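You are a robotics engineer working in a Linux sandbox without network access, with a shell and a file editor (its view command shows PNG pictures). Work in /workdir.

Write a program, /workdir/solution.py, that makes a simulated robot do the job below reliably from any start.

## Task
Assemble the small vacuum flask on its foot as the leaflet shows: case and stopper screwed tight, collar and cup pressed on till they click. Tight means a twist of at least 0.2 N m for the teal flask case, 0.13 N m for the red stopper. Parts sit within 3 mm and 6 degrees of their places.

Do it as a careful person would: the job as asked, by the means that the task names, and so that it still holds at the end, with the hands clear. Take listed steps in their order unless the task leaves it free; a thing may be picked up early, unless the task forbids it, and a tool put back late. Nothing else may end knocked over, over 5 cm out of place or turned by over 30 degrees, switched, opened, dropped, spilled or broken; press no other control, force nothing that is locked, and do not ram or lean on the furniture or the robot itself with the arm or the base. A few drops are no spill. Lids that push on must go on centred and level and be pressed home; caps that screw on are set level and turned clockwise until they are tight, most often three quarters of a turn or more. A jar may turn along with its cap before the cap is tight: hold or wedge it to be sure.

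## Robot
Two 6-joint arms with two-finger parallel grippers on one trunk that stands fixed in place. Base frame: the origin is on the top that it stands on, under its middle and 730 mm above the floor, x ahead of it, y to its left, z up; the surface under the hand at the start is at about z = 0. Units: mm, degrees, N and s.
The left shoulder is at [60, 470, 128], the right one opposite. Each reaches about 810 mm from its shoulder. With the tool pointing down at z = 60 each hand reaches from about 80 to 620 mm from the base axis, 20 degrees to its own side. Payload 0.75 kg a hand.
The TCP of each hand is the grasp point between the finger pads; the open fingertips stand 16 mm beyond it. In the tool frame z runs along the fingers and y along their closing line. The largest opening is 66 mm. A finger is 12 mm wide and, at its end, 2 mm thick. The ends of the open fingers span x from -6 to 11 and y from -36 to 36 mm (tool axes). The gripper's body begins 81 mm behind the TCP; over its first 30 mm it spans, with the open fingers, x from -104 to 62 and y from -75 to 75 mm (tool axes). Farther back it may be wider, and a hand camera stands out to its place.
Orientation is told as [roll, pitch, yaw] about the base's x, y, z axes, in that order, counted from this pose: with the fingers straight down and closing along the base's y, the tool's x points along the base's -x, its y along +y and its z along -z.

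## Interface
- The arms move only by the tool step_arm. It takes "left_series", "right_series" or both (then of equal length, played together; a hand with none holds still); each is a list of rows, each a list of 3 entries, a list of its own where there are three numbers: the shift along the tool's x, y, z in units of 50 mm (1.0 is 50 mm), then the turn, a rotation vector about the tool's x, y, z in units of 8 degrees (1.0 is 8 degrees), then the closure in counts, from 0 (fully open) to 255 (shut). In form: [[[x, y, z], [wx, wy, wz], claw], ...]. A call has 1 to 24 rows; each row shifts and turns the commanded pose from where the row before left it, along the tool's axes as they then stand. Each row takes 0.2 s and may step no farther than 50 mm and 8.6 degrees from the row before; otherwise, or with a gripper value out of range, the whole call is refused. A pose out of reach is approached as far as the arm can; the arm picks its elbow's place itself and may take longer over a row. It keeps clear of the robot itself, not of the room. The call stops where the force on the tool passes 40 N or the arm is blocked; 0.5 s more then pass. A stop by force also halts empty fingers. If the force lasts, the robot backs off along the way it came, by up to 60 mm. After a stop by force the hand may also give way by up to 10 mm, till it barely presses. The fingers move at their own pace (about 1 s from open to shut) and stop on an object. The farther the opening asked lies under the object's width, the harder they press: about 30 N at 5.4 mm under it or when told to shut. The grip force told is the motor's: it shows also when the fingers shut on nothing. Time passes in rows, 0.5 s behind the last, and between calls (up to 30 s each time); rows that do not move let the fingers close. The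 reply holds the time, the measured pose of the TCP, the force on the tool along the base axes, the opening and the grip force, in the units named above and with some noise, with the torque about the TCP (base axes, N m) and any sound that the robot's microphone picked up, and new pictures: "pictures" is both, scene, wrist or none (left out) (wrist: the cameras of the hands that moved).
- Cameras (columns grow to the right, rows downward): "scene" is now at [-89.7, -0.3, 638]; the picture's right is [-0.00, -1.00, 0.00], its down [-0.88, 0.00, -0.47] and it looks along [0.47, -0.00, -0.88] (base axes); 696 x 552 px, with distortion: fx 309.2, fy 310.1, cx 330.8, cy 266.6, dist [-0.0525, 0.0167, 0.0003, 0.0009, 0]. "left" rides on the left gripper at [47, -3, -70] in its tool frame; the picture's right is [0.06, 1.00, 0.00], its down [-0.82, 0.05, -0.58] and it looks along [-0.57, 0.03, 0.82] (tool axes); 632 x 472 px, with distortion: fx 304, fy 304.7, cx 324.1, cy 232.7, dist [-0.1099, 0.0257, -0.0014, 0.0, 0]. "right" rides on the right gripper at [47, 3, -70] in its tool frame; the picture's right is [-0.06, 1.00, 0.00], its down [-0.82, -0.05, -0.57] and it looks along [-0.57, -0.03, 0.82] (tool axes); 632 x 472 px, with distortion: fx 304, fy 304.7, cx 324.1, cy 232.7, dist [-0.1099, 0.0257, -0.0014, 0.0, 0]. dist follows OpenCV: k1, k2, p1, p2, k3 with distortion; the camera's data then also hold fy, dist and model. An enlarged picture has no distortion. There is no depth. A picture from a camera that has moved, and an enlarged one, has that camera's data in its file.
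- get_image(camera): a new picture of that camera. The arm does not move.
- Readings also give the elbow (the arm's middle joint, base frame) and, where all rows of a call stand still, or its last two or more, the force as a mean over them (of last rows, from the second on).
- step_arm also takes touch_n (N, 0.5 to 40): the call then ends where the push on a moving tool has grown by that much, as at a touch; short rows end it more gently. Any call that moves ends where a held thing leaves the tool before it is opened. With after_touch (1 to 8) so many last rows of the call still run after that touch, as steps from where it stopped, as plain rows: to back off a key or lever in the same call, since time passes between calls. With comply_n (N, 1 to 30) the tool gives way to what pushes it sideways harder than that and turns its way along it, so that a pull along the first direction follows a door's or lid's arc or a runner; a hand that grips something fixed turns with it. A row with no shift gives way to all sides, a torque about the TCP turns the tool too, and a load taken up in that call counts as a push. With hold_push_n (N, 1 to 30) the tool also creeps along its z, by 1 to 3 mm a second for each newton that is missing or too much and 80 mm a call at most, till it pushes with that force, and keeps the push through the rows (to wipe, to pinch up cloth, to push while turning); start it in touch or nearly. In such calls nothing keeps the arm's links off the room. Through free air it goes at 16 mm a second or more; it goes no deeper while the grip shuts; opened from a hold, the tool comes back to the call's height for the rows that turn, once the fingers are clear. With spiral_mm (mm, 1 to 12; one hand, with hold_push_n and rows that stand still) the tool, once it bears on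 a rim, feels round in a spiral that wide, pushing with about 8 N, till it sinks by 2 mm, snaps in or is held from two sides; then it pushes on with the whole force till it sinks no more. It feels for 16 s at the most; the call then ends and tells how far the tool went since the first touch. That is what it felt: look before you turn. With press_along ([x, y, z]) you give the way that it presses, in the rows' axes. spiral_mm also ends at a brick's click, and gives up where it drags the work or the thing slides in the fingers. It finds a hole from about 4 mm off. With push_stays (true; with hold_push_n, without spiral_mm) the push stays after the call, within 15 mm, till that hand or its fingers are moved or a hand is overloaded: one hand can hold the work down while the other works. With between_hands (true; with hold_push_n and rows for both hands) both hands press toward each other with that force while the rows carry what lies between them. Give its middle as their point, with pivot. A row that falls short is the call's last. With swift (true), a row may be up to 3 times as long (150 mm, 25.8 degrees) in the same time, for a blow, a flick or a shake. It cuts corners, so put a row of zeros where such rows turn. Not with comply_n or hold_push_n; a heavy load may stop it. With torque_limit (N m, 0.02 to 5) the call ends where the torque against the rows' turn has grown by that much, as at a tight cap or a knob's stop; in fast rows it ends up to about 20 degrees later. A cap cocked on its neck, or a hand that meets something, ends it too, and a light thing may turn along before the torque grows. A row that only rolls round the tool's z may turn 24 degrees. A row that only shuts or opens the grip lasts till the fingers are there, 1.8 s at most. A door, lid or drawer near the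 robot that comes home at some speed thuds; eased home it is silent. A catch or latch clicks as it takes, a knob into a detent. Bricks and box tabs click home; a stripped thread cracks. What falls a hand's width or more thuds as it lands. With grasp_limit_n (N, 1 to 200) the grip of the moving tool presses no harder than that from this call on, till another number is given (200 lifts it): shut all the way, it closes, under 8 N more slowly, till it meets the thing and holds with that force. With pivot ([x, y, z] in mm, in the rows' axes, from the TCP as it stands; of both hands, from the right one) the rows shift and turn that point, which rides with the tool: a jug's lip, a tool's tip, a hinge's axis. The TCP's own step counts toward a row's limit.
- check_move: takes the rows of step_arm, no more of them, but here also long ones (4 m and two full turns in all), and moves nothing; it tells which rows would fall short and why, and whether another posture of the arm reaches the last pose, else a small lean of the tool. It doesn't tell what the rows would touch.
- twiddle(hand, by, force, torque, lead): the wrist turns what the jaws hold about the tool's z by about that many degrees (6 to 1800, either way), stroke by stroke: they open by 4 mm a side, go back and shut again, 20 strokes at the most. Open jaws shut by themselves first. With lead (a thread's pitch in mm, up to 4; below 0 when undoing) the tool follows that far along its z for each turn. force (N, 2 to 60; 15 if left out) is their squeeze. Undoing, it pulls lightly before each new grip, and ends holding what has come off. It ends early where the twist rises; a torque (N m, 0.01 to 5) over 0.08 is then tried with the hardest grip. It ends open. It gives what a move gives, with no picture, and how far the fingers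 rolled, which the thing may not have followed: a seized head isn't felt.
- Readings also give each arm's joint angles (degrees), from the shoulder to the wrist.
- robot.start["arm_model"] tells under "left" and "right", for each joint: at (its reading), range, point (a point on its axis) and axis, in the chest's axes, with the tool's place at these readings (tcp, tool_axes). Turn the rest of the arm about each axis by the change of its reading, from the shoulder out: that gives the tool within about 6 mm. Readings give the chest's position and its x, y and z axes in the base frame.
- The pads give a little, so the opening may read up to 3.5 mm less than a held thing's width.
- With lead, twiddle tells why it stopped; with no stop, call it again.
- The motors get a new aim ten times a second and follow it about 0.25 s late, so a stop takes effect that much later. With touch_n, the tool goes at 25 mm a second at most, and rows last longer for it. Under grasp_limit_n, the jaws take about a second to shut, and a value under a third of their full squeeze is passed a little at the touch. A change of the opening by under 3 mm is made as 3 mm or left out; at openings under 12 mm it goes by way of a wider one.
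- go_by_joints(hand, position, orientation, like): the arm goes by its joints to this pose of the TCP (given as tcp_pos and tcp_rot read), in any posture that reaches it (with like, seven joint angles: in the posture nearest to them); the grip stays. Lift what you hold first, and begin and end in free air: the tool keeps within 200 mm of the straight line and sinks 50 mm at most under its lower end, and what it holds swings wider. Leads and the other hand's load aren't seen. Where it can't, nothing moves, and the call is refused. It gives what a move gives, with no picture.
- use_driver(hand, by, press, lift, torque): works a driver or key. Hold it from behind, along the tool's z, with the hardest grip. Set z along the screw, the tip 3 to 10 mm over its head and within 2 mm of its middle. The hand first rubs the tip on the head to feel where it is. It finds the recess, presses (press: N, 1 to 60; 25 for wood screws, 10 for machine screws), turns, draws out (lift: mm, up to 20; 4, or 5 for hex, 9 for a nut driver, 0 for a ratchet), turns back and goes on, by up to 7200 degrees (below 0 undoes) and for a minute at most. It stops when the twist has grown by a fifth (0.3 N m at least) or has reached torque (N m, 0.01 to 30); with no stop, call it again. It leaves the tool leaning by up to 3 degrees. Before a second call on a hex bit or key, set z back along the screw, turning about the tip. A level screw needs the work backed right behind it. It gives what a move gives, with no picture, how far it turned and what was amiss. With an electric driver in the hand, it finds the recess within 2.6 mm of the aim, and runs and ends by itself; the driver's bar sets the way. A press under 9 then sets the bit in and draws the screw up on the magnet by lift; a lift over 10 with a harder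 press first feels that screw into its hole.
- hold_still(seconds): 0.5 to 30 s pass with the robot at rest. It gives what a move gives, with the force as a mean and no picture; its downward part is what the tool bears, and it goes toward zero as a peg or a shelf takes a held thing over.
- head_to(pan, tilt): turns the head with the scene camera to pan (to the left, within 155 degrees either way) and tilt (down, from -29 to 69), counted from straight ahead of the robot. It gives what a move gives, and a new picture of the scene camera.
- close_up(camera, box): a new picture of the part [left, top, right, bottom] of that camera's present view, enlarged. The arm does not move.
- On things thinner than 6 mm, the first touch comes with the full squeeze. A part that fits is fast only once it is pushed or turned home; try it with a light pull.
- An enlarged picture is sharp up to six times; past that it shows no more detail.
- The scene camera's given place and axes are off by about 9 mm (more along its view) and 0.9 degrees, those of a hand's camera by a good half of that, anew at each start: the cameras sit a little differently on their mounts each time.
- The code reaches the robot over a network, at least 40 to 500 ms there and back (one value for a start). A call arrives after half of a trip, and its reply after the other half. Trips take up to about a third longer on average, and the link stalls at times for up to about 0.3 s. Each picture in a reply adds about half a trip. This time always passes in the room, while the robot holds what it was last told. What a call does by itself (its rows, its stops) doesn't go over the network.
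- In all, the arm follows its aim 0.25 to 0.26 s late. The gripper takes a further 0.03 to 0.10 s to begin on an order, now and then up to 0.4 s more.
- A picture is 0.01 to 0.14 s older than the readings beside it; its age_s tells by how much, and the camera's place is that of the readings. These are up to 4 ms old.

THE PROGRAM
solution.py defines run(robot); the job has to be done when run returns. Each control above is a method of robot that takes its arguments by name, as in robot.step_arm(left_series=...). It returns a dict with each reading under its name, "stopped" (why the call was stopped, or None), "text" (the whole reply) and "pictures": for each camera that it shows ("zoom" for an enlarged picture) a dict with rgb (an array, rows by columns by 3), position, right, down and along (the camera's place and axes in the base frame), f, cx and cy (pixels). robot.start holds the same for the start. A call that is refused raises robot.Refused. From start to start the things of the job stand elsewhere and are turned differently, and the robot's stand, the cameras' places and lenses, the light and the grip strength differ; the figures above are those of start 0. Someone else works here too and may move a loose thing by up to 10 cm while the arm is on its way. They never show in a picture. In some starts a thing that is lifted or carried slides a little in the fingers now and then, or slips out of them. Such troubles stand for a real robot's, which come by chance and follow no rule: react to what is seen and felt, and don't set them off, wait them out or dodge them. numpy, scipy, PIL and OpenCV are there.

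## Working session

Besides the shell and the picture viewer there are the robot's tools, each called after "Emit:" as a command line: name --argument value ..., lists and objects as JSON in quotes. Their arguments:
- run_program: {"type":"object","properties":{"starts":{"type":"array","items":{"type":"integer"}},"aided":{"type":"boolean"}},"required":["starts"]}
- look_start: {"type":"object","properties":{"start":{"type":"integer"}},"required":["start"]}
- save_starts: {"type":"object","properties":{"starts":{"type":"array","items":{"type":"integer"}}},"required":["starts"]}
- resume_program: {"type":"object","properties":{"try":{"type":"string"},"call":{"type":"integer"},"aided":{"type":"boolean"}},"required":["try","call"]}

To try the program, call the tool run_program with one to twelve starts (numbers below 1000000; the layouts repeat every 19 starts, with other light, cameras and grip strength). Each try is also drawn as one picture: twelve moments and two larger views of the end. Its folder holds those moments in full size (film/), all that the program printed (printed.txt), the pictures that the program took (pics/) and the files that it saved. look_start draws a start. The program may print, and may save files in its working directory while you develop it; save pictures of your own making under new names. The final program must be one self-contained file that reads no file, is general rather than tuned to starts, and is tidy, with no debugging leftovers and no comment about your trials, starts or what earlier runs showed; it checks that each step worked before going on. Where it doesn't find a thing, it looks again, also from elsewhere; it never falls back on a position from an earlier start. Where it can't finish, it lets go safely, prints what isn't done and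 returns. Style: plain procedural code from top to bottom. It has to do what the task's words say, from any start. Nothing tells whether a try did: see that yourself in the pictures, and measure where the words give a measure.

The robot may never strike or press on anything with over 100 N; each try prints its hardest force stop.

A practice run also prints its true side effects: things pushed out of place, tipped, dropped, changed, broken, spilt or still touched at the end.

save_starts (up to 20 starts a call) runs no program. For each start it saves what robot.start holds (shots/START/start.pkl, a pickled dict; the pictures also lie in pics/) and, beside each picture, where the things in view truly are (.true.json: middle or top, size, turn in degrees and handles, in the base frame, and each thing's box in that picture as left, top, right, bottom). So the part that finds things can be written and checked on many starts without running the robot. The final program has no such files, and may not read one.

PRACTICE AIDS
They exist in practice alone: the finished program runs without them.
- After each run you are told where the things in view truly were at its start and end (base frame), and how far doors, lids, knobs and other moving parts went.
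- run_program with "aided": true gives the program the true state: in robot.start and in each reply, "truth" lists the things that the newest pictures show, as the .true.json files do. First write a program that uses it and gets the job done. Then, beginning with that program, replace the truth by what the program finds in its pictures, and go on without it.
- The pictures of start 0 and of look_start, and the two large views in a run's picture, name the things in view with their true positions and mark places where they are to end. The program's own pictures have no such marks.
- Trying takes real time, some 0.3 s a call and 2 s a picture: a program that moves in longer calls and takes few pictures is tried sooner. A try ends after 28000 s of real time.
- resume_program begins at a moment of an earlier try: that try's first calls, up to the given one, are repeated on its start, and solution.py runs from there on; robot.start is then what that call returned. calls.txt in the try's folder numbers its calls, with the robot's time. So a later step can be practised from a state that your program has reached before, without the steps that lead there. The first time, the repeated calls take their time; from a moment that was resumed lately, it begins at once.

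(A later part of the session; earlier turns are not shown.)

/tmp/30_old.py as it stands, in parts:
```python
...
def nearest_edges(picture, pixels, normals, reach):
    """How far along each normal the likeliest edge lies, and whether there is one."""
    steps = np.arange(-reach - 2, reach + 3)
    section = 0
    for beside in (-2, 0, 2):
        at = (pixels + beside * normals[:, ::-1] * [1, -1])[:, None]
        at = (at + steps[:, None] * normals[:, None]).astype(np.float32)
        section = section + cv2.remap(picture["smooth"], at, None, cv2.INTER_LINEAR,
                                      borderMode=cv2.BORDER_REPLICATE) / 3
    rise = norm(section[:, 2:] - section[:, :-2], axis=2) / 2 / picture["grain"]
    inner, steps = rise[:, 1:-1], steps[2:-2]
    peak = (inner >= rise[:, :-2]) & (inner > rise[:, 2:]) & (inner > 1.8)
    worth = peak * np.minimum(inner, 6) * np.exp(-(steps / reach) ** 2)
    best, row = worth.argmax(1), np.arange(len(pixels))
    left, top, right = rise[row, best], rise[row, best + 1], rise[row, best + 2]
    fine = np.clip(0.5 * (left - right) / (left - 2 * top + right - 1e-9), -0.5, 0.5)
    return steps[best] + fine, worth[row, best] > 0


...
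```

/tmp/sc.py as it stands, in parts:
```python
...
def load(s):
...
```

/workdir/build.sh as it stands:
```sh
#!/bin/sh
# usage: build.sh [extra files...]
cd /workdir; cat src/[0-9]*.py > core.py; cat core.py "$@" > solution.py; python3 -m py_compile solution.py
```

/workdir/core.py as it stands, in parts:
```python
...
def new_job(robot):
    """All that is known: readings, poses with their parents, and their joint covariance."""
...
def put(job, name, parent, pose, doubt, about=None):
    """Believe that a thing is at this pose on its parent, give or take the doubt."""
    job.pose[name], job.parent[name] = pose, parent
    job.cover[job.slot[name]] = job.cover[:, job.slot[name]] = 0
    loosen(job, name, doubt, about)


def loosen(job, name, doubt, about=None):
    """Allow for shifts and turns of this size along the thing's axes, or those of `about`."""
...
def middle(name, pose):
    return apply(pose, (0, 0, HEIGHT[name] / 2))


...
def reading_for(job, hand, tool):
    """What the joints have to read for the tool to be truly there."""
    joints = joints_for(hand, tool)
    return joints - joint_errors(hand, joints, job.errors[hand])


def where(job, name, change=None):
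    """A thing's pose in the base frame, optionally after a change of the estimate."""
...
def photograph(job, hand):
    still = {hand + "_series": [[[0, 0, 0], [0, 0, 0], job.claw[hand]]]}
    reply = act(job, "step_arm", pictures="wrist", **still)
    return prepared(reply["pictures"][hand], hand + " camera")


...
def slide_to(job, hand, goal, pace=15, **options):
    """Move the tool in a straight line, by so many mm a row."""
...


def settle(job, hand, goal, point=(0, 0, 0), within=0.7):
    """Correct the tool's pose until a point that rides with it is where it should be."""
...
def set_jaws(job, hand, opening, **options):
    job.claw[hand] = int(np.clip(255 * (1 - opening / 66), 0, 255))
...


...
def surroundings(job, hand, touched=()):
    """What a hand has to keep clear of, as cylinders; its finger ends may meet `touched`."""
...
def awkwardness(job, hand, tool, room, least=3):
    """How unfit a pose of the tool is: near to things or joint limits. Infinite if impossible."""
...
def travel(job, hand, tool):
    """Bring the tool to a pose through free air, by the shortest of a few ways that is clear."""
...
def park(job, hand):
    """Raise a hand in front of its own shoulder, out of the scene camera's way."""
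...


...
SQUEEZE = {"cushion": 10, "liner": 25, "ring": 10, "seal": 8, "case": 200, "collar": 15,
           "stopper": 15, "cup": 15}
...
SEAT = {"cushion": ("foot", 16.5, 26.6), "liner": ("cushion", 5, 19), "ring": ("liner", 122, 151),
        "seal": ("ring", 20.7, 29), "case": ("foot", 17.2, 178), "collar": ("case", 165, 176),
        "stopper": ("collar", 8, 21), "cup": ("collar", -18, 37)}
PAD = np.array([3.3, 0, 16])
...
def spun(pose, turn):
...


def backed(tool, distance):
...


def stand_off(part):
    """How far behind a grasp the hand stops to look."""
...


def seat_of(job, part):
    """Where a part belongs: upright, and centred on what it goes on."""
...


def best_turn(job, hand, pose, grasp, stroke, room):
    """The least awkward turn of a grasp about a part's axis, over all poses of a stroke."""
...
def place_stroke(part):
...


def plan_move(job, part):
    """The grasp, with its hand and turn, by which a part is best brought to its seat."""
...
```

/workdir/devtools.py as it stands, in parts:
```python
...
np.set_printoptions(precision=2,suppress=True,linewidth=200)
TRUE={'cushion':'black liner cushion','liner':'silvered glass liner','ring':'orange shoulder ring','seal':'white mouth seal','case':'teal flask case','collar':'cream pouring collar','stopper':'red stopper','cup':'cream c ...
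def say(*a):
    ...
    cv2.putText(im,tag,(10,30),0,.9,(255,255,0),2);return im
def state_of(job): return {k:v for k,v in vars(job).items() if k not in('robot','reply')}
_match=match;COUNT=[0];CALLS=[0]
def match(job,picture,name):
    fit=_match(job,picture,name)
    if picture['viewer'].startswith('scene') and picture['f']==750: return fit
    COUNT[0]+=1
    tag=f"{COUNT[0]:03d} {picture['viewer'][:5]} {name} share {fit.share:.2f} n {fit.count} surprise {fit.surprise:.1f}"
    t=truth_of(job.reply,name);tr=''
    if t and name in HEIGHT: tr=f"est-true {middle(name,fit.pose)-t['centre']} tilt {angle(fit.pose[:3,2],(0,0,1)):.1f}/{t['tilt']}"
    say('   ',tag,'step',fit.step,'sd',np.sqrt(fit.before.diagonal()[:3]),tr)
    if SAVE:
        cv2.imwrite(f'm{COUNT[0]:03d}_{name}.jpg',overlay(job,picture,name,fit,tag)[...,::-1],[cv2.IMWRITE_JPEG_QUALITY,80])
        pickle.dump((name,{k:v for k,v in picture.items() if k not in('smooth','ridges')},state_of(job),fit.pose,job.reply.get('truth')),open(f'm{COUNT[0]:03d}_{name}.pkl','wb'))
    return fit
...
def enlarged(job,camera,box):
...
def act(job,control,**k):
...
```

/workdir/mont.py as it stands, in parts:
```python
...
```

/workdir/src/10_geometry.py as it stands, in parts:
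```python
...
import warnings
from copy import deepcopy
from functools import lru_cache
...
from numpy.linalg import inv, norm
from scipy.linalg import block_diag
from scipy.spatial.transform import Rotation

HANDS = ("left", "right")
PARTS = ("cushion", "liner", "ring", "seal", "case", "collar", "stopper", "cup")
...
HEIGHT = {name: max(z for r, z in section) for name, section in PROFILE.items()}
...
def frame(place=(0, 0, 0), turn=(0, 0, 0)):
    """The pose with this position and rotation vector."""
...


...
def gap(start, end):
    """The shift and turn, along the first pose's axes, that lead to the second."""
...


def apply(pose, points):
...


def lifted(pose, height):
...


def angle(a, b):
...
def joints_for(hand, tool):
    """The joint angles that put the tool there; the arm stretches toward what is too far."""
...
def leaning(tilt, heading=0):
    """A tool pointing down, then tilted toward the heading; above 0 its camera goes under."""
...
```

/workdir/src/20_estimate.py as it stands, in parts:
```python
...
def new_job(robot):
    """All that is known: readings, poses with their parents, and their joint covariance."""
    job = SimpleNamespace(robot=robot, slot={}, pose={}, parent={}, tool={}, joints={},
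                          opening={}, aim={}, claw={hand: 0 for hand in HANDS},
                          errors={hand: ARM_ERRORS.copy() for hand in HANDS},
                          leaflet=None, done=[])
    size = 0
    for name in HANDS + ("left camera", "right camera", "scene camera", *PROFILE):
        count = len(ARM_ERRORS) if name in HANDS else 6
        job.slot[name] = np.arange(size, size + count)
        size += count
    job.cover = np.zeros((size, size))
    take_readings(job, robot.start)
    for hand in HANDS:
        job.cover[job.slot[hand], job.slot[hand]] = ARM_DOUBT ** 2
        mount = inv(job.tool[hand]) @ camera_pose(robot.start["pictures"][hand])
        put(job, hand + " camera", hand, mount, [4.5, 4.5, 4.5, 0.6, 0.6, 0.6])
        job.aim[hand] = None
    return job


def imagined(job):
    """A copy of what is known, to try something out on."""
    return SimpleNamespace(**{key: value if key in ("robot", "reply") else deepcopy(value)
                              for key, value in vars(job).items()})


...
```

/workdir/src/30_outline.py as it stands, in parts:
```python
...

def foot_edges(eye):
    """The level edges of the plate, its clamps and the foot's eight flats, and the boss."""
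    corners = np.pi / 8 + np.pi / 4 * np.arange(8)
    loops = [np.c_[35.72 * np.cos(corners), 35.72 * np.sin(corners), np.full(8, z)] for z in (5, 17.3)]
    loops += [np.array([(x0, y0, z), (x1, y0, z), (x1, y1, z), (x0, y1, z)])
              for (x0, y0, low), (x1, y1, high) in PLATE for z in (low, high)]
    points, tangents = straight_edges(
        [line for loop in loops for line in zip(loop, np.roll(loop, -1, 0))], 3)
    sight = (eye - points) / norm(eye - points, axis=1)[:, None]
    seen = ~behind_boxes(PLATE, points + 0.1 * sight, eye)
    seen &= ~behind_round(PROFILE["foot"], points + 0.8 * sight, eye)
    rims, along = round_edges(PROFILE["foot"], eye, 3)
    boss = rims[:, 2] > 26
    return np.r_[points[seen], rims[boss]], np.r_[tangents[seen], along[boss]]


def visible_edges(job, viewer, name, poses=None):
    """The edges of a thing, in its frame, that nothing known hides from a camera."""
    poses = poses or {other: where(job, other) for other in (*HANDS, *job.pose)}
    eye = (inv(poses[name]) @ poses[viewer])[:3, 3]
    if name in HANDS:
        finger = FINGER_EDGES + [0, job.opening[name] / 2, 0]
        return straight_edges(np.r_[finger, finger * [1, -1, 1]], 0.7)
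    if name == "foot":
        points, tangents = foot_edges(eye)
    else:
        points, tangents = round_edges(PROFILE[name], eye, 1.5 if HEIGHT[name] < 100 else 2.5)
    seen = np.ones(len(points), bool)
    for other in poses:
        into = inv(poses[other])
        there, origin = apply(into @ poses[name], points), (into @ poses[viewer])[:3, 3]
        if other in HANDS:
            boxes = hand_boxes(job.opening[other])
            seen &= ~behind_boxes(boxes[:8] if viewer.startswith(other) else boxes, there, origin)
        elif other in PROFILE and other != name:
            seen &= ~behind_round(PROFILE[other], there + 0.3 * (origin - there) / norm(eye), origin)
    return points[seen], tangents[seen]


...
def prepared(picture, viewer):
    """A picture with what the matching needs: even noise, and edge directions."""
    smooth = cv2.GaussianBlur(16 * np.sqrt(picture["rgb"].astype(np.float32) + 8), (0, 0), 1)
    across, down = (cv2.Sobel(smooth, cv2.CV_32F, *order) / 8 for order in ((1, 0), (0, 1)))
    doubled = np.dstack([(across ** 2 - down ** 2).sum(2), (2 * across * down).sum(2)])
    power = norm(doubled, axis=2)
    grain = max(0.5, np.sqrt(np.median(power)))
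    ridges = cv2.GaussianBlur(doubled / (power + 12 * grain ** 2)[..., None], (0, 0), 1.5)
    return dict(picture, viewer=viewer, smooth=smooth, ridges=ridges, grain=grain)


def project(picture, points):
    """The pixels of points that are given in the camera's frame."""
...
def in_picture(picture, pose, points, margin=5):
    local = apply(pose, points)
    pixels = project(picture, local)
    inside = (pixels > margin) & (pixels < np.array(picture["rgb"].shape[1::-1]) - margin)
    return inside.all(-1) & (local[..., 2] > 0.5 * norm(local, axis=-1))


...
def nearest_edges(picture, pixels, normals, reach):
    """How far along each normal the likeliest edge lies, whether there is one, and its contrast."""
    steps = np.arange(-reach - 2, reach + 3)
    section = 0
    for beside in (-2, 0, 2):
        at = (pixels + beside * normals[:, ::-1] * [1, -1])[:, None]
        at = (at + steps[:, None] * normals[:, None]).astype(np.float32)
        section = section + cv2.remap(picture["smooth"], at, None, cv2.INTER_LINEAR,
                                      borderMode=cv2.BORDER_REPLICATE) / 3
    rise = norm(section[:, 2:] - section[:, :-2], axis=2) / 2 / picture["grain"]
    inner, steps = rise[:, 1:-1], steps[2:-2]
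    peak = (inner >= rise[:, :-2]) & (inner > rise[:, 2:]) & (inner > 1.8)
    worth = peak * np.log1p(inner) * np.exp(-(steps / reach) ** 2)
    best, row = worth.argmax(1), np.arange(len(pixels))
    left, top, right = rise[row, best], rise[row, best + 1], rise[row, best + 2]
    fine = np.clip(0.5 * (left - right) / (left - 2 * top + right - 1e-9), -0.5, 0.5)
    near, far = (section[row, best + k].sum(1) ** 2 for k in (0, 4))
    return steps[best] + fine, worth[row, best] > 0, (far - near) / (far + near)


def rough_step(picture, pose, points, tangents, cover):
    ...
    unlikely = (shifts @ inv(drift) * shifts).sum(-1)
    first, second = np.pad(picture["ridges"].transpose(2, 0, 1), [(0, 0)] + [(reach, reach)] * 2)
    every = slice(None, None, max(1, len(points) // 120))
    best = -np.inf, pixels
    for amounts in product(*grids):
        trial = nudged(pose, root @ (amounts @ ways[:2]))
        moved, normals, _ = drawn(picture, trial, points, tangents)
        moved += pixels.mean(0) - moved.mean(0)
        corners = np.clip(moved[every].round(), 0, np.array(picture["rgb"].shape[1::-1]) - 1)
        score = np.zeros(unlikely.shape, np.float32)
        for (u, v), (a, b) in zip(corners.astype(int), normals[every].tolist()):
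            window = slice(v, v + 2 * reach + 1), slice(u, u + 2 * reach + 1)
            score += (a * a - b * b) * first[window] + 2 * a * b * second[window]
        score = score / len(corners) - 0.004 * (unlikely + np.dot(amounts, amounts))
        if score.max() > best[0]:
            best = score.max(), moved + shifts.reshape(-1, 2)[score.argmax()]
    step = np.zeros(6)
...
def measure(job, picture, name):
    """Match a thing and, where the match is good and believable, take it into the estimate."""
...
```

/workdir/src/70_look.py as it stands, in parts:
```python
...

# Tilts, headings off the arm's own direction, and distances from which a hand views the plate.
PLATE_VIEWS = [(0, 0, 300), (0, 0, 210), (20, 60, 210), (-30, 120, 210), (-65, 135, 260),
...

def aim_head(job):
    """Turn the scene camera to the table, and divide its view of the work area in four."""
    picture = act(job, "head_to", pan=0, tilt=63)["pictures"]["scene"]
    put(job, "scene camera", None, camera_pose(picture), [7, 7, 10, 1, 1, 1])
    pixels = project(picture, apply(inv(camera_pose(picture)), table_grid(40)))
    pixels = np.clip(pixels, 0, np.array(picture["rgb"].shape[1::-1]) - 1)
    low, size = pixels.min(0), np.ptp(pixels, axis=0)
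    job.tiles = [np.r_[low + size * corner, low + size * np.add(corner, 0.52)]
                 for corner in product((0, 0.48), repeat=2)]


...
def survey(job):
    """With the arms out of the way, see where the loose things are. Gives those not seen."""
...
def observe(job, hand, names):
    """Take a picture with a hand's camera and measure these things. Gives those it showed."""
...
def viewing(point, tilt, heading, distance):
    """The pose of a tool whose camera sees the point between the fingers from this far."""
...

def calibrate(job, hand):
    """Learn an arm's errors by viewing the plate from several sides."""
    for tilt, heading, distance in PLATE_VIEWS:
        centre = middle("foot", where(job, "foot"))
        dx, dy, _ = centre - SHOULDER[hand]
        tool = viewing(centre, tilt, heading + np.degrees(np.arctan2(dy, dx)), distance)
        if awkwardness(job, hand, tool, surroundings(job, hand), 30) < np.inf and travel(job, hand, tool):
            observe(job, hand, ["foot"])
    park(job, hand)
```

View /tmp/a.png

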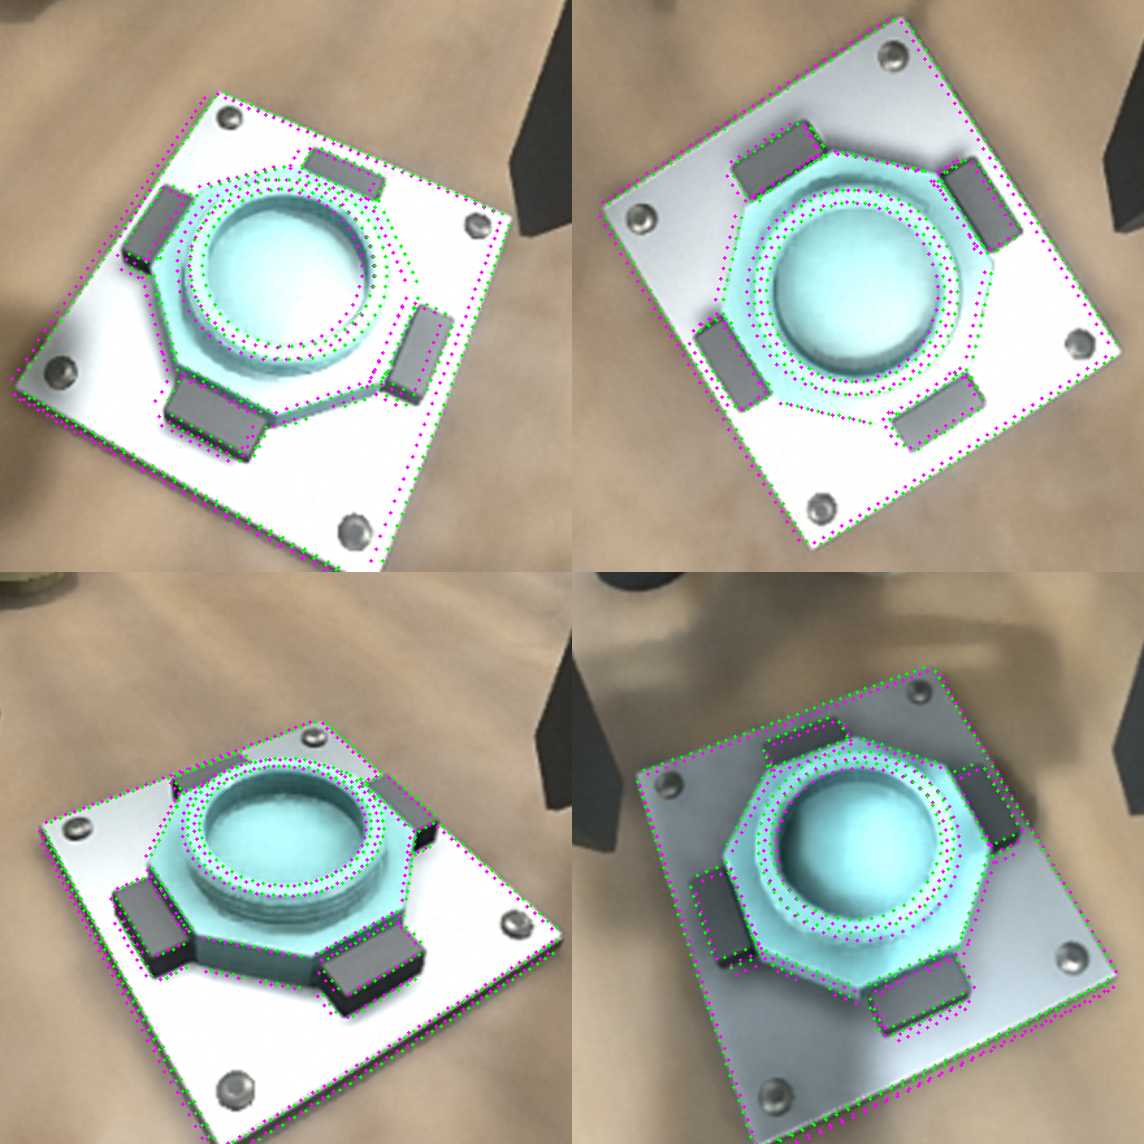

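```bash
cd /workdir && python3 - <<'EOF'
new=open('/workdir/src/30_outline.py').read();s=open('/tmp/30_old.py').read()
fe=new[new.index('def foot_edges'):new.index('def visible_edges')]
s=s[:s.index('def foot_edges')]+fe+s[s.index('def visible_edges'):]
s=s.replace("worth = peak * np.minimum(inner, 6) *","worth = peak * np.log1p(inner) *")
open('/workdir/src/30_outline.py','w').write(s)
p='/workdir/src/10_geometry.py';s=open(p).read()
s=s.replace("from scipy.linalg import block_diag\n","")
open(p,'w').write(s)
p='/workdir/src/70_look.py';s=open(p).read()
a=s.index('# Tilts, headings off');b=s.index('def aim_head')
s=s[:a]+s[b:]
a=s.index('def calibrate')
s=s[:a]+'''def views_of(job, hand, point, distance):
    """The poses from which a hand can view a point with room to spare, the easiest first."""
    room = surroundings(job, hand)
    tools = [viewing(point, tilt, heading, distance)
             for tilt in (20, -10, -35, -65) for heading in range(0, 360, 20)]
    costs = np.array([awkwardness(job, hand, tool, room, 30) for tool in tools])
    return [tools[i] for i in costs.argsort() if costs[i] < np.inf]


def calibrate(job, hand):
    """Learn an arm's errors by viewing the plate from postures that differ much."""
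    visited = []

    def novelty(tool):
        joints = joints_for(hand, tool)
        return min([norm((joints - other) * [3, 3, 3, 1, 1, 0.5]) for other in visited], default=0)

    for distance in (330, 200, 200, 200, 200, 200):
        views = views_of(job, hand, middle("foot", where(job, "foot")), distance)
        if views and travel(job, hand, max(views, key=novelty)):
            observe(job, hand, ["foot"])
            visited.append(job.joints[hand])
    park(job, hand)


def showing(job, hand, tool, name):
    """How much of a thing's upper end the hand's camera would see from a pose of the tool."""
    viewer = hand + " camera"
    trial = copy(job)
    trial.joints = {**job.joints, hand: reading_for(job, hand, tool)}
    points, _ = visible_edges(trial, viewer, name)
    points = points[points[:, 2] > HEIGHT[name] - 25]
    pose = inv(where(trial, viewer)) @ where(trial, name)
    return in_picture(job.robot.start["pictures"][hand], pose, points, 15).sum()


def peek(job, hand, tool, name):
    """Go to a pose near this one from which the camera sees a thing past the hand's load."""
    room = surroundings(job, hand)
    best = 0, None
    for shift in product(range(-90, 91, 30), range(-90, 91, 30), (15, 40, 70)):
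        view = frame(shift) @ tool
        worth = np.exp(-norm(shift) / 150)
        if worth * 250 > best[0] and awkwardness(job, hand, view, room, 8) < np.inf:
            worth *= showing(job, hand, view, name)
            if worth > best[0]:
                best = worth, view
    return best[1] is not None and travel(job, hand, best[1])


'''
open(p,'w').write(s)
p='/workdir/src/10_geometry.py';s=open(p).read()
s=s.replace("from copy import deepcopy","from copy import copy, deepcopy")
open(p,'w').write(s)
EOF
cat > src/80_steps.py <<'EOF'
# ---------------------------------------------------------------- taking and placing

def pick(job, grasp):
    """Take a part from where it rests and lift it."""
    hand, part = grasp.hand, grasp.part

    def tool():
        return spun(where(job, part), grasp.turn) @ grasp.tool

    set_jaws(job, hand, grasp.opening)
    if not travel(job, hand, backed(tool(), stand_off(part))):
        return False
    if not observe(job, hand, [part]):
        return False
    slide_to(job, hand, backed(tool(), stand_off(part) - 22))
    settle(job, hand, backed(tool(), stand_off(part) - 22), within=1.5)
    if not observe(job, hand, [part]):
        return False
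    slide_to(job, hand, lifted(tool(), 1.5), 10)
    settle(job, hand, tool(), within=1.2)
    set_jaws(job, hand, 0, grasp_limit_n=SQUEEZE[part])
    held = inv(where(job, hand)) @ where(job, part)
    held[1, 3] -= apply(held, grasp.tool[:3, 3])[1]
    put(job, part, hand, held, [1, 0.7, 0.7, 1.5, 1.5, 2], frame(PAD / 2))
    observe(job, hand, [part])
    slide_to(job, hand, lifted(where(job, hand), 40), 10)
    loosen(job, part, [0.5, 0.3, 0.5, 1, 3, 1], frame(PAD / 2))
    return observe(job, hand, [part])


def place(job, grasp):
    hand, part = grasp.hand, grasp.part
    under, home, meets = SEAT[part]
    room = surroundings(job, hand, ["foot", *job.done])
    room.load, room.opening = room.load[:0], grasp.opening
    _, turn = best_turn(job, hand, seat_of(job, part), inv(job.pose[part]), place_stroke(part), room)
    if turn is None:
        return False

    def tool(height=0):
        return lifted(spun(seat_of(job, part), turn) @ inv(job.pose[part]), height)

    above = meets - home
    peek(job, hand, tool(above + 5), under)
    loosen(job, part, [0.5, 0.3, 0.5, 1, 2, 1], frame(PAD / 2))
    observe(job, hand, [part, "foot", *job.done[-1:]])
    travel(job, hand, tool(above + 15))
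    observe(job, hand, [part, "foot"])
    slide_to(job, hand, tool(above + 4), 5)
    settle(job, hand, tool(above + 4), job.pose[part][:3, 3])
    observe(job, hand, [part, "foot"])
    slide_to(job, hand, tool(-2), 3)
    say('down',gap(tool(),where(job,hand)),(where(job,part)-seat_of(job,part))[:3,3],angle(where(job,part)[:3,2],(0,0,1)))
    observe(job, hand, [part, "foot"])
    put(job, part, None, seat_of(job, part), [1, 1, 1, 1.5, 1.5, 0.1])
    set_jaws(job, hand, grasp.opening)
    slide_to(job, hand, backed(where(job, hand), 45), 10)
    return observe(job, hand, ["foot", part])


EOF
cat > /tmp/p2.py <<'EOF'
def run(robot):
    job=new_job(robot)
    for hand in HANDS:
        measure(job,prepared(robot.start['pictures'][hand],hand+' camera'),hand)
    aim_head(job)
    survey(job)
    for hand in HANDS:
        calibrate(job,hand)
        say(job.errors[hand][:12], np.sqrt(job.cover.diagonal()[job.slot[hand]])[:12])
    for part in PARTS[:2]:
        survey(job)
        grasp=plan_move(job,part)
        if not (pick(job,grasp) and place(job,grasp)): break
        job.done.append(part)
    survey(job)
    act(job,'head_to',pan=0,tilt=63)
EOF
./build.sh devtools.py /tmp/p2.py
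```

```text
(no output)
```

Emit:
run_program --starts '[0,5]' --aided true

```text
start 0: the program ran to its end; ended at 235 s after 113 calls; force stops 0; side effects: none; picture: runs/014_start0/film.png
truly, at the start (base frame, mm): black liner cushion middle [226.0, 178.0, 10.0], turned -175.0 degrees; silvered glass liner middle [260.0, 303.0, 24.0], turned 67.0 degrees; orange shoulder ring middle [93.0, 129.0, 7.0], turned -72.0 degrees; white mouth seal middle [108.0, 38.0, 6.0], turned -49.0 degrees; teal flask case middle [379.0, -123.0, 24.0], turned -6.0 degrees; cream pouring collar middle [251.0, -195.0, 11.0], turned -10.0 degrees; red stopper middle [420.0, 24.0, 15.0], turned -72.0 degrees; cream cup middle [272.0, -320.0, 29.0], turned -162.0 degrees; flask foot middle [250.0, 30.0, 16.0], turned -90.0 degrees; flask leaflet middle [575.0, -8.0, 133.0], turned -89.0 degrees
truly, at the end (base frame, mm): black liner cushion middle [250.0, 29.0, 27.0], turned 166.0 degrees; silvered glass liner middle [250.0, 30.0, 99.0], turned -30.0 degrees; orange shoulder ring middle [93.0, 129.0, 7.0], turned -72.0 degrees; white mouth seal middle [108.0, 38.0, 6.0], turned -49.0 degrees; teal flask case middle [379.0, -123.0, 24.0], turned -6.0 degrees; cream pouring collar middle [251.0, -195.0, 11.0], turned -10.0 degrees; red stopper middle [420.0, 24.0, 15.0], turned -72.0 degrees; cream cup middle [272.0, -320.0, 29.0], turned -162.0 degrees; burnt flower die middle [220.0, 640.0, 16.0], turned -90.0 degrees; silver foil guide middle [260.0, 820.0, 40.0], turned -90.0 degrees; new flower die middle [260.0, 820.0, 32.0], turned -90.0 degrees; black die frame middle [260.0, 820.0, 29.0], turned -90.0 degrees

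start 5: the program ran to its end; ended at 180 s after 85 calls; force stops 0; side effects: none; picture: runs/014_start5/film.png
truly, at the start (base frame, mm): black liner cushion middle [256.0, 46.0, 10.0], turned 38.0 degrees; silvered glass liner middle [442.0, -144.0, 24.0], turned -32.0 degrees; orange shoulder ring middle [193.0, -39.0, 7.0], turned 72.0 degrees; white mouth seal middle [465.0, 63.0, 6.0], turned 116.0 degrees; teal flask case middle [387.0, -471.0, 24.0], turned 74.0 degrees; cream pouring collar middle [156.0, -300.0, 11.0], turned -68.0 degrees; red stopper middle [399.0, -2.0, 15.0], turned -15.0 degrees; cream cup middle [322.0, -206.0, 29.0], turned 7.0 degrees; flask foot middle [300.0, -70.0, 16.0], turned -90.0 degrees; flask leaflet middle [623.0, -55.0, 133.0], turned -90.0 degrees
truly, at the end (base frame, mm): black liner cushion middle [299.0, -70.0, 27.0], turned 36.0 degrees; silvered glass liner middle [442.0, -144.0, 24.0], turned -32.0 degrees; orange shoulder ring middle [193.0, -39.0, 7.0], turned 72.0 degrees; white mouth seal middle [465.0, 63.0, 6.0], turned 116.0 degrees; teal flask case middle [387.0, -471.0, 24.0], turned 74.0 degrees; cream pouring collar middle [156.0, -300.0, 11.0], turned -68.0 degrees; red stopper middle [399.0, -2.0, 15.0], turned -15.0 degrees; cream cup middle [322.0, -206.0, 29.0], turned 7.0 degrees; burnt flower die middle [270.0, 540.0, 16.0], turned -90.0 degrees; silver foil guide middle [310.0, 720.0, 40.0], turned -90.0 degrees; new flower die middle [310.0, 720.0, 32.0], turned -90.0 degrees; black die frame middle [310.0, 720.0, 29.0], turned -90.0 degrees
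```

```bash
cd /workdir; cat > /tmp/v.sh <<'EOF'
#!/bin/sh
# v.sh run from-pattern [n]
awk -v p="$2" 'index($0,p){f=1} f' /workdir/runs/$1/dev.txt | head -${3:-80} | sed "s/step_arm //; s/'\(left\|right\)_series': //; s/ sd \[[^]]*\]//; s/  */ /g" | cut -c1-${4:-190}
EOF
chmod +x /tmp/v.sh; grep "foot share" runs/014_start0/dev.txt | head -12 | cut -c1-60,130-200; /tmp/v.sh 014_start0 "> plan_move" 130
```

```text
    003 left  foot share 0.80 n 437 surprise 2.3 step [ 20.4 [ 17.37  17.63 -29.46] tilt 6.1/0
    004 left  foot share 0.81 n 428 surprise 2.0 step [ 2.080.99  0.59] tilt 0.7/0
    005 left  foot share 0.82 n 388 surprise 1.6 step [-1.051.67 -2.46] tilt 0.4/0
    006 left  foot share 0.76 n 402 surprise 2.0 step [-0.532.65 -1.11] tilt 0.1/0
    007 left  foot share 0.76 n 392 surprise 2.1 step [-0.962.76 -1.93] tilt 0.3/0
    008 left  foot share 0.76 n 397 surprise 1.2 step [ 0.780.96 -2.24] tilt 0.1/0
    009 right foot share 0.80 n 447 surprise 1.0 step [ 8.323 -4.16 -9.08] tilt 1.2/0
    010 right foot share 0.77 n 402 surprise 1.2 step [-2.150.25 -4.45] tilt 0.5/0
    011 right foot share 0.75 n 400 surprise 1.2 step [-1.160.54 -2.09] tilt 0.3/0
    012 right foot share 0.79 n 406 surprise 1.3 step [-1.  0.19 -2.45] tilt 0.3/0
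    013 right foot share 0.75 n 403 surprise 1.0 step [-0.7 0.48 -2.4 ] tilt 0.1/0
    014 right foot share 0.77 n 397 surprise 1.4 step [ 1.061.48 -2.93] tilt 0.1/0
> plan_move cushion
< plan_move {'part': 'cushion', 'width': 40, 'dislike': 0.0, 'tilt': 10, 'opening': 60, 'hand': 'left', 'turn': 300, 'cost': np.float64(1.1014174446600264)} cpu 0.1
> pick
 #49 134.5s l {2} at [250.7 469.6 282.5] F [0.3, 0.8, 0.9] open 59.8 grip 0.0 
 #50 138.0s l {13} at [224.4 183.4 72.5] F [0.5, -0.4, 1.3] open 59.8 grip 0.0 
 015 left cushion share 0.91 n 319 surprise 4.7 step [-3.36 -1.43 2.06 -0.24 0.09 -0.18] est-true [-2.23 -1.05 1.56] tilt 0.3/0
 #52 140.4s l {2} at [223.9 179.5 50. ] F [-0.3, -0.4, 2.0] open 59.8 grip 0.1 
> settle left
< settle True cpu 0.0
 016 left cushion share 0.94 n 318 surprise 1.9 step [-0.33 0.73 0.95 -0.02 -0.01 0.03] est-true [-1.65 0.16 0.5 ] tilt 0.0/0
 #54 143.0s l {3} at [224.7 175.2 29.8] F [-0.1, -0.3, 1.7] open 59.8 grip 0.0 
> settle left
 #55 144.0s l {1} at [225.6 176.4 27.4] F [0.5, -1.7, 2.1] open 59.8 grip 0.1 
< settle True cpu 0.0
 #56 146.5s l {2, 'grasp_limit_n': 10} at [225.5 176.7 26.6] F [0.6, -1.3, 4.5] open 38.1 grip 8.5 
 017 left cushion share 0.80 n 260 surprise 1.7 step [ 1.38 -0.02 -0.14 -0.64 -0.54 -0.17] est-true [-1.57 -0.7 -0.58] tilt 0.8/0
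 #58 149.3s l {4} at [225.5 177. 64.3] F [0.1, 0.1, -1.7] open 37.7 grip 7.9 
 018 left cushion share 0.83 n 260 surprise 0.4 step [ 0.15 -0.17 -0.2 -0.25 -0.06 -0.01] est-true [-1.4 -1.04 -0.01] tilt 0.8/0
< pick ['cushion'] cpu 0.5
> place
 #60 152.9s l {7} at [248.1 27.8 74.3] F [-1.3, 2.5, -0.4] open 37.7 grip 7.9 
 019 left cushion share 0.81 n 262 surprise 0.5 step [ 0.08 -0.13 -0.18 -0.21 0.21 -0.04] est-true [-0.36 -3.11 -0.01] tilt 0.4/1
 020 left foot share 0.81 n 258 surprise 2.1 step [ 1.32 -0.3 0.66 -0.01 -0.2 0.01] est-true [-0.59 -1.66 -2.1 ] tilt 0.1/0
 #62 155.3s l {1} at [249. 26.7 68. ] F [0.0, -1.1, 0.7] open 37.7 grip 8.1 
 021 left cushion share 0.78 n 263 surprise 0.2 step [ 0.01 -0.01 -0.03 -0. 0.06 -0.01] est-true [-1.78 -2.27 -0.74] tilt 0.1/1
 022 left foot share 0.85 n 254 surprise 0.7 step [0.02 0.14 0.15 0.06 0.02 0.01] est-true [-1.89 -1.5 -2.61] tilt 0.1/0
 #64 157.9s l {3} at [248. 27.1 57.6] F [0.2, -0.8, 1.2] open 37.7 grip 8.6 
> settle left
< settle True cpu 0.0
 023 left cushion share 0.76 n 263 surprise 0.1 step [ 0.02 -0.02 -0.02 -0.01 0.01 -0. ] est-true [-1.9 -2.94 -0.02] tilt 0.0/1
 024 left foot share 0.85 n 242 surprise 1.1 step [-0.09 0.15 0.39 0.07 0.02 -0.02] est-true [-1.98 -1.52 -2.36] tilt 0.1/0
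 #66 161.2s l {6} at [247.3 25.8 44.5] F [0.8, 0.4, 12.5] open 37.7 grip 8.1 
down [-1.69 -1.01 -1.12 -0.04 -0.4 0.54] [-0.65 -1.83 1.35] 0.41488229666739146
 025 left cushion share 0.83 n 240 surprise 0.2 step [ 0.03 -0.05 -0.05 -0.03 -0.01 0. ] est-true [-1.49 -2.66 -0.75] tilt 0.5/1
 026 left foot share 0.77 n 221 surprise 1.6 step [-0.17 -0.04 0.22 0.07 0.02 0.04] est-true [-2.05 -1.75 -1.54] tilt 0.2/0
 #68 164.0s l {2} at [256.6 28. 45. ] F [5.8, 1.0, 9.0] open 58.8 grip 0.0 
 #69 165.8s l {5} at [247. 33.2 84. ] F [-0.3, -0.4, -2.0] open 59.8 grip 0.1 
 027 left foot share 0.84 n 353 surprise 1.2 step [ 0.02 -0.37 -0.23 -0.01 -0.01 -0.01] est-true [-1.86 -2.12 -2.98] tilt 0.1/0
 028 left cushion share 0.79 n 290 surprise 1.4 step [-0.59 -0.41 1.46 -0.23 0.37 -0.02] est-true [-1.38 -1.14 0.41] tilt 0.4/0
< place ['foot', 'cushion'] cpu 1.1
> survey
 #71 171.7s l {19} at [252.1 469.4 279.1] F [1.6, -0.2, 0.5] open 59.8 grip 0.0 
< survey [] cpu 0.4
> plan_move liner
< plan_move {'part': 'liner', 'width': 47, 'dislike': 0.0, 'tilt': -70, 'opening': 66, 'hand': 'left', 'turn': 180, 'cost': np.float64(2.5966010655324507)} cpu 0.2
> pick
 #76 175.1s l {2} at [250.3 470.5 279. ] F [2.1, -0.2, 1.1] open 66.0 grip 0.0 
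 #77 180.8s l {24} at [318.3 310.3 141.5] F [-4.2, 0.2, -0.2] open 66.0 grip 0.0 
 #78 182.5s l {4} at [312.4 279.9 110.4] F [-2.6, 2.5, -1.2] open 66.0 grip 0.0 
 029 left liner share 0.68 n 237 surprise 3.5 step [-0.84 -2.97 -2.58 -0.15 0.25 -0.43] est-true [-5.38 -1.2 0. ] tilt 90.3/90
 #80 184.9s l {2} at [304.9 281.8 90.5] F [1.1, -0.2, 1.2] open 66.0 grip 0.0 
> settle left
< settle True cpu 0.0
 030 left liner share 0.76 n 238 surprise 1.5 step [ 0.08 -0.19 -0.74 0.06 0.04 0.01] est-true [-3.55 -0.63 -0.61] tilt 90.1/90
 #82 188.3s l {7} at [283.7 290.4 29.3] F [0.8, -0.4, 0.6] open 66.0 grip 0.1 
> settle left
 #83 189.2s l {1} at [281. 291.8 26.3] F [1.3, -0.7, 0.9] open 66.0 grip 0.1 
< settle True cpu 0.0
 #84 191.2s l {2, 'grasp_limit_n': 25} at [280. 291.2 25.3] F [-0.7, 0.0, 5.7] open 44.2 grip 23.1 
 031 left liner share 0.51 n 223 surprise 1.3 step [-0.57 0.67 -1.13 0.25 -0.05 -0.17] est-true [-3.21 -1.13 0.17] tilt 90.0/90
 #86 194.4s l {5} at [279.6 292. 63.4] F [0.0, 0.1, -2.6] open 44.2 grip 22.7 
 032 left liner share 0.59 n 224 surprise 0.7 step [-0.43 -0.1 -0.1 0.06 0.14 0.13] est-true [-3.13 -1.41 0.27] tilt 90.5/90
< pick ['liner'] cpu 0.9
> place
 #88 201.8s l {24} at [226.8 145.6 142. ] F [1.9, -1.6, -1.4] open 44.2 grip 22.9 
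 #89 205.6s l {15} at [247.2 -1.8 156.7] F [-1.2, 3.2, -1.0] open 44.2 grip 23.2 
 033 left liner share 0.62 n 222 surprise 1.1 step [ 0.46 0.11 -0.93 0.05 -0.37 -0.01] est-true [-1.94 -3.01 -0.13] tilt 0.3/1
 034 left foot share 0.75 n 218 surprise 1.2 step [-0.03 0.42 -1.06 0.11 -0.1 -0.02] est-true [-1.61 -1.83 -3.84] tilt 0.2/0
 035 left cushion share 0.67 n 272 surprise 1.0 step [-0.29 -0.15 -0.66 -0.07 0.29 -0.01] est-true [-1.26 -1.85 -0.5 ] tilt 0.7/0
 #91 208.0s l {1} at [248.8 24.6 150.5] F [1.9, -2.6, -1.0] open 44.2 grip 23.3 
 036 left liner share 0.60 n 223 surprise 0.7 step [ 0.06 -0.11 -0.42 -0.03 0.01 -0.03] est-true [-1.39 -3.18 0.18] tilt 0.5/0
 037 left foot share 0.76 n 215 surprise 0.8 step [-0.17 0.02 -0.48 0.04 -0.05 -0.05] est-true [-1.67 -2.27 -3.27] tilt 0.1/0
 #93 210.4s l {2} at [248.5 28.1 146.3] F [1.0, -0.3, 0.2] open 44.2 grip 23.0 
> settle left
 #94 211.4s l {1} at [248.5 28.1 141.7] F [0.4, -1.1, -0.3] open 44.2 grip 23.2 
 #95 212.4s l {1} at [248.4 28.8 140.6] F [-0.5, 0.6, -1.4] open 44.2 grip 23.2 
 #96 213.4s l {1} at [248.5 28.8 140.7] F [-0.4, -0.2, -2.5] open 44.2 grip 22.7 
 #97 214.3s l {1} at [248.9 26.7 143.1] F [-1.1, 0.7, -3.5] open 44.2 grip 23.2 
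 #98 215.3s l {1} at [249.6 26.8 143.2] F [2.1, -2.3, -0.7] open 44.2 grip 23.6 
 #99 216.3s l {1} at [247.4 27.8 143.6] F [0.7, -0.5, -1.9] open 44.2 grip 23.0 
 #100 217.3s l {1} at [247.2 27.9 143.7] F [0.0, -0.8, -2.0] open 44.2 grip 23.2 
 #101 218.2s l {1} at [248.6 27.9 143.5] F [1.6, -0.4, 0.6] open 44.2 grip 23.2 
< settle False cpu 0.0
 038 left liner share 0.62 n 223 surprise 0.6 step [ 0.1 -0.05 -0.35 0. -0.02 0.01] est-true [-1.72 -2.79 0. ] tilt 0.4/1
 039 left foot share 0.74 n 205 surprise 0.9 step [-0.16 -0.12 -0.44 0.02 -0.03 -0. ] est-true [-1.64 -2.46 -3.22] tilt 0.1/0
 #103 221.7s l {7} at [249.4 27.9 125.9] F [0.4, 0.5, 4.8] open 44.2 grip 23.4 
down [ 0.56 -0.78 -1.03 -0. 0.13 -0.28] [0.55 0.3 0.88] 0.29047240609071145
 040 left liner share 0.59 n 223 surprise 0.8 step [-0.08 -0.03 0.03 0.03 0.03 0.02] est-true [-1.01 -2.76 0.84] tilt 0.2/0
 041 left foot share 0.72 n 185 surprise 0.4 step [ 0.03 -0.05 -0.12 0.04 -0.01 0. ] est-true [-1.43 -2.46 -1.9 ] tilt 0.1/0
 #105 224.4s l {2} at [249.2 27.7 123.7] F [-0.1, -0.8, 0.8] open 66.0 grip 0.0 
 #106 226.2s l {5} at [270.4 64.2 136.4] F [3.1, -2.4, -0.6] open 66.0 grip 0.0 
 042 left foot share 0.79 n 323 surprise 1.3 step [-0.17 -0.37 -0.64 0.02 -0.01 0.06] est-true [-1.62 -2.81 -3.43] tilt 0.1/0
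 043 left liner share 0.71 n 232 surprise 0.7 step [ 0.77 0.02 0.1 0.06 -0.09 0.02] est-true [-1.23 -2.95 -0.84] tilt 0.1/0
< place ['foot', 'liner'] cpu 1.7
> survey
 #108 231.6s l {16} at [249. 467.6 276.6] F [-0.5, 0.0, -1.3] open 66.0 grip 0.0 
< survey [] cpu 0.4
 #113 234.7s head_to r {'pan': 0, 'tilt': 63} at [ 246.3 -470. 279. ] F [0.4, 0.4, -0.3] open 66.0 grip 0.1 
```

View /workdir/runs/014_start0/film.png

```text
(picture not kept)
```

```bash
cd /workdir && /tmp/v.sh 014_start5 "> plan_move liner" 30; python3 mont.py /tmp/a.png 3 0.5 $(ls runs/014_start5/m*liner.jpg) runs/014_start0/m030_liner.jpg runs/014_start0/m031_liner.jpg runs/014_start0/m038_liner.jpg runs/014_start0/m043_liner.jpg runs/014_start0/m023_cushion.jpg
```

```text
> plan_move liner
< plan_move {'part': 'liner', 'width': 47, 'dislike': 0.0, 'tilt': -70, 'opening': 66, 'hand': 'right', 'turn': 180, 'cost': np.float64(1.249231641232774)} cpu 0.0
> pick
 #77 168.6s r {2} at [ 248.2 -470.6 277.8] F [0.4, -0.2, 0.0] open 66.0 grip 0.0 
 #78 171.8s r {12} at [ 413.3 -196.6 113.6] F [-2.6, -1.9, -0.5] open 66.0 grip 0.1 
 029 right liner share 0.42 n 237 surprise 1.9 step [ 0.16 -1.71 0.19 0.01 -0.04 -0.17] est-true [ 1.93 -3.82 -0.62] tilt 90.0/90
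< pick False cpu 0.1
> survey
 #80 176.5s r {13} at [ 252. -469.9 278.3] F [2.3, -0.6, 0.6] open 66.0 grip 0.0 
< survey [] cpu 0.4
 #85 180.0s head_to r {'pan': 0, 'tilt': 63} at [ 250.9 -470.5 278.1] F [2.1, -0.2, 1.1] open 66.0 grip 0.1 
```

View /tmp/a.png

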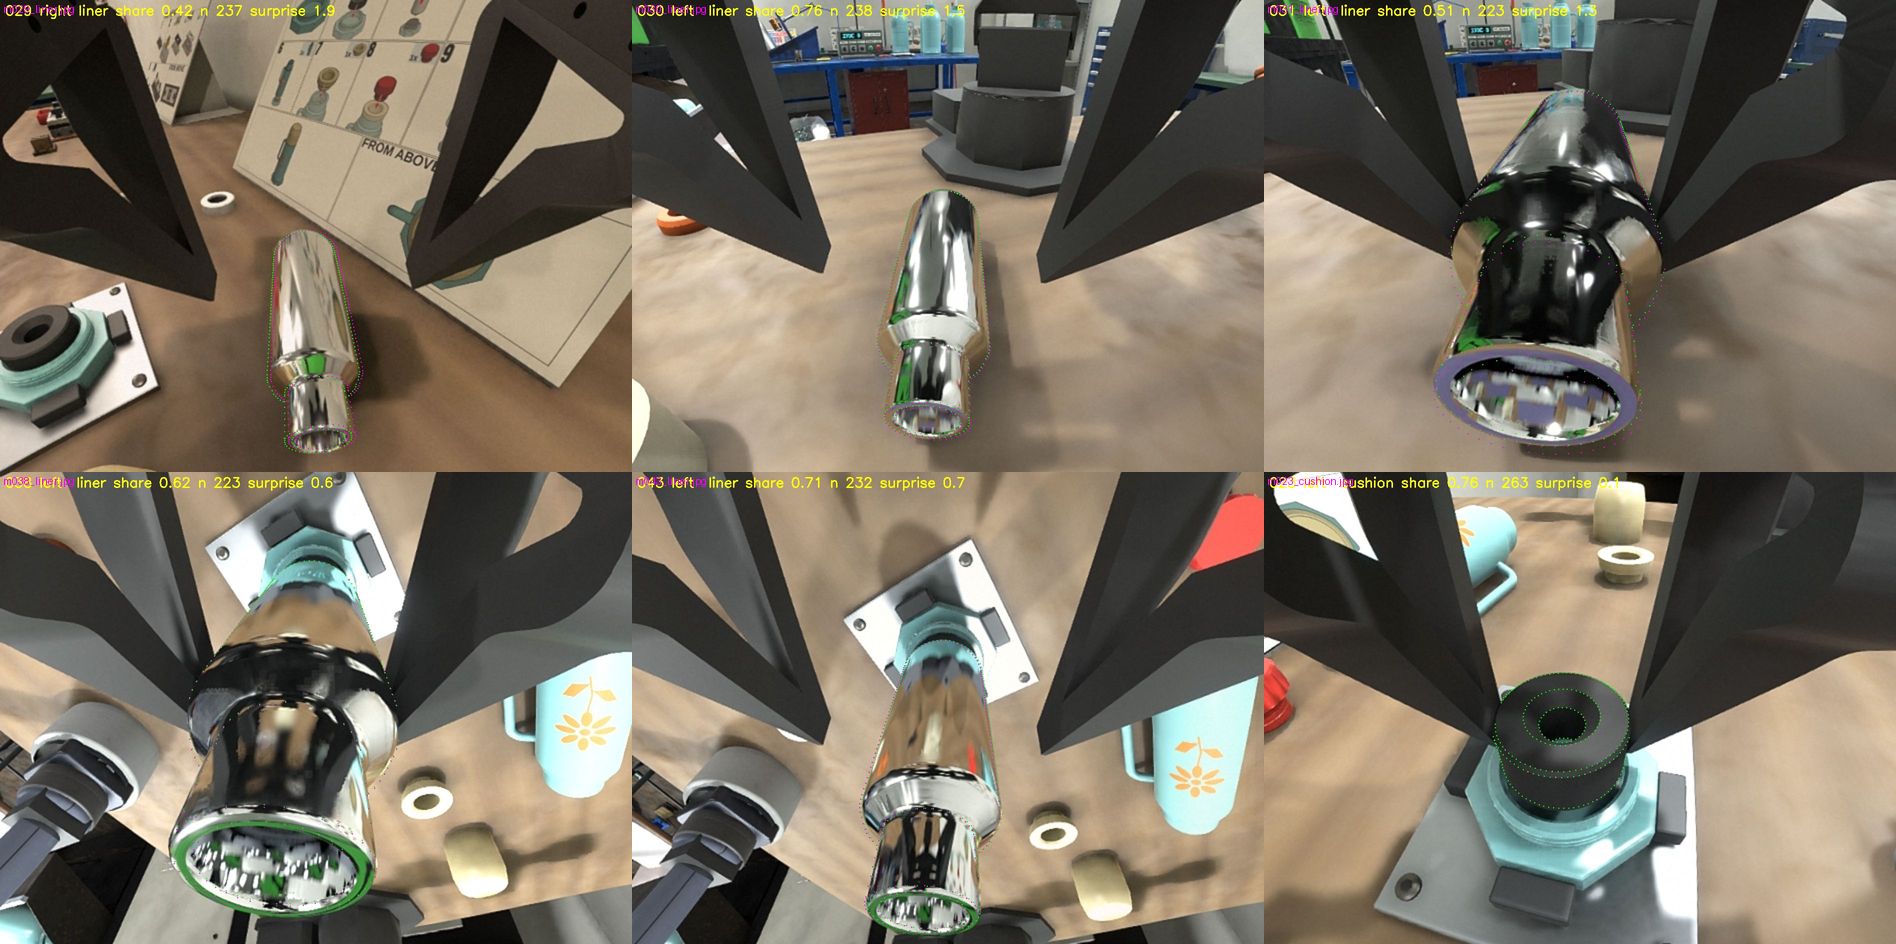

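```bash
cd /workdir && python3 - <<'EOF'
p='/workdir/src/30_outline.py';s=open(p).read()
s=s.replace('''    return dict(picture, viewer=viewer, smooth=smooth, ridges=ridges, grain=grain)''','''    return dict(picture, viewer=viewer, size=np.array(power.shape[::-1]), smooth=smooth,
                ridges=ridges, grain=grain)''')
s=s.replace('''(pixels < np.array(picture["rgb"].shape[1::-1]) - margin)''','''(pixels < picture["size"] - margin)''')
s=s.replace('''0, np.array(picture["rgb"].shape[1::-1]) - 1)''','''0, picture["size"] - 1)''')
open(p,'w').write(s)
p='/workdir/src/70_look.py';s=open(p).read()
s=s.replace('in_picture(job.robot.start["pictures"][hand], pose','in_picture(job.lens[hand], pose')
s=s.replace('''def aim_head''','''def find_fingers(job, hand):
    """Learn how the camera sits on a hand from where it sees the open fingers."""
    job.lens[hand] = prepared(job.robot.start["pictures"][hand], hand + " camera")
    measure(job, job.lens[hand], hand)


def aim_head''')
open(p,'w').write(s)
p='/workdir/src/20_estimate.py';s=open(p).read()
s=s.replace("leaflet=None, done=[])","lens={}, tiles=[], leaflet=None, done=[])").replace('in ("robot", "reply") else','in ("robot", "reply", "lens") else')
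open(p,'w').write(s)
p='/workdir/devtools.py';s=open(p).read()
s=s.replace("def state_of(job): return {k:v for k,v in vars(job).items() if k not in('robot','reply')}","""def state_of(job):
    d={k:v for k,v in vars(job).items() if k not in('robot','reply')}
    d['lens']={h:{k:v for k,v in p.items() if k not in('rgb','smooth','ridges')} for h,p in d.get('lens',{}).items()};return d""")
s=s.replace("'seal':'white","'seal':'white")
s+='''def resumed(robot):
    import base64,zlib
    job=SimpleNamespace(**pickle.loads(zlib.decompress(base64.b64decode(STATE))),robot=robot,reply=robot.start);CALLS[0]=STATE_CALL
    return job
'''
s=s.replace('''tag=f"{COUNT[0]:03d} {picture['viewer'][:5]}''','''tag=f"{COUNT[0]:03d}@{CALLS[0]} {picture['viewer'][:5]}''')
open(p,'w').write(s)
EOF
cat > mkstate.py <<'EOF'
import sys,pickle,base64,zlib,numpy as np
d=pickle.load(open(sys.argv[1],'rb'))
if isinstance(d,tuple): d=d[2]
if not d.get('lens'): d['lens']={h:dict(f=304,fy=304.7,cx=324,cy=233,dist=[-.11,.026,0,0,0],size=np.array([632,472])) for h in('left','right')}
open('/tmp/state.py','w').write(f"STATE={base64.b64encode(zlib.compress(pickle.dumps(d)))!r}\nSTATE_CALL={sys.argv[2]}\n")
EOF
python3 mkstate.py runs/014_start0/m037_foot.pkl 92
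cat > /tmp/p3.py <<'EOF'
def side_views(job,hand,name,heights,dist=170,heads=(40,),tag='side',tilt=55):
    out=[]
    for hd in heads:
      for z in heights:
        c=apply(where(job,name),(0,0,z))
        tool=frame(c)@leaning(tilt,hd)@frame((0.45*dist-47,0,70-0.89*dist))
        say('awk',awkwardness(job,hand,tool,surroundings(job,hand)))
        if not travel(job,hand,tool): continue
        pic=photograph(job,hand)
        for n in('foot',): measure(job,pic,n)
        px=project(pic,apply(inv(where(job,hand+' camera')),c))
        zoom=enlarged(job,hand,np.clip(np.r_[px-[100,75],px+[100,75]],0,[631,471,631,471]))
        out.append((name,dict(zoom,viewer=hand+' camera'),{k:v for k,v in pic.items() if k not in('smooth','ridges')},deepcopy(state_of(job))))
    pickle.dump(out,open(tag+'.pkl','wb'))
def run(robot):
    job=resumed(robot)
    slide_to(job,'left',lifted(where(job,'left'),25))
    observe(job,'left',['liner','foot'])
    side_views(job,'right','liner',(20,130),heads=(70,110),tilt=50)
EOF
./build.sh devtools.py /tmp/state.py /tmp/p3.py
```

```text
(no output)
```

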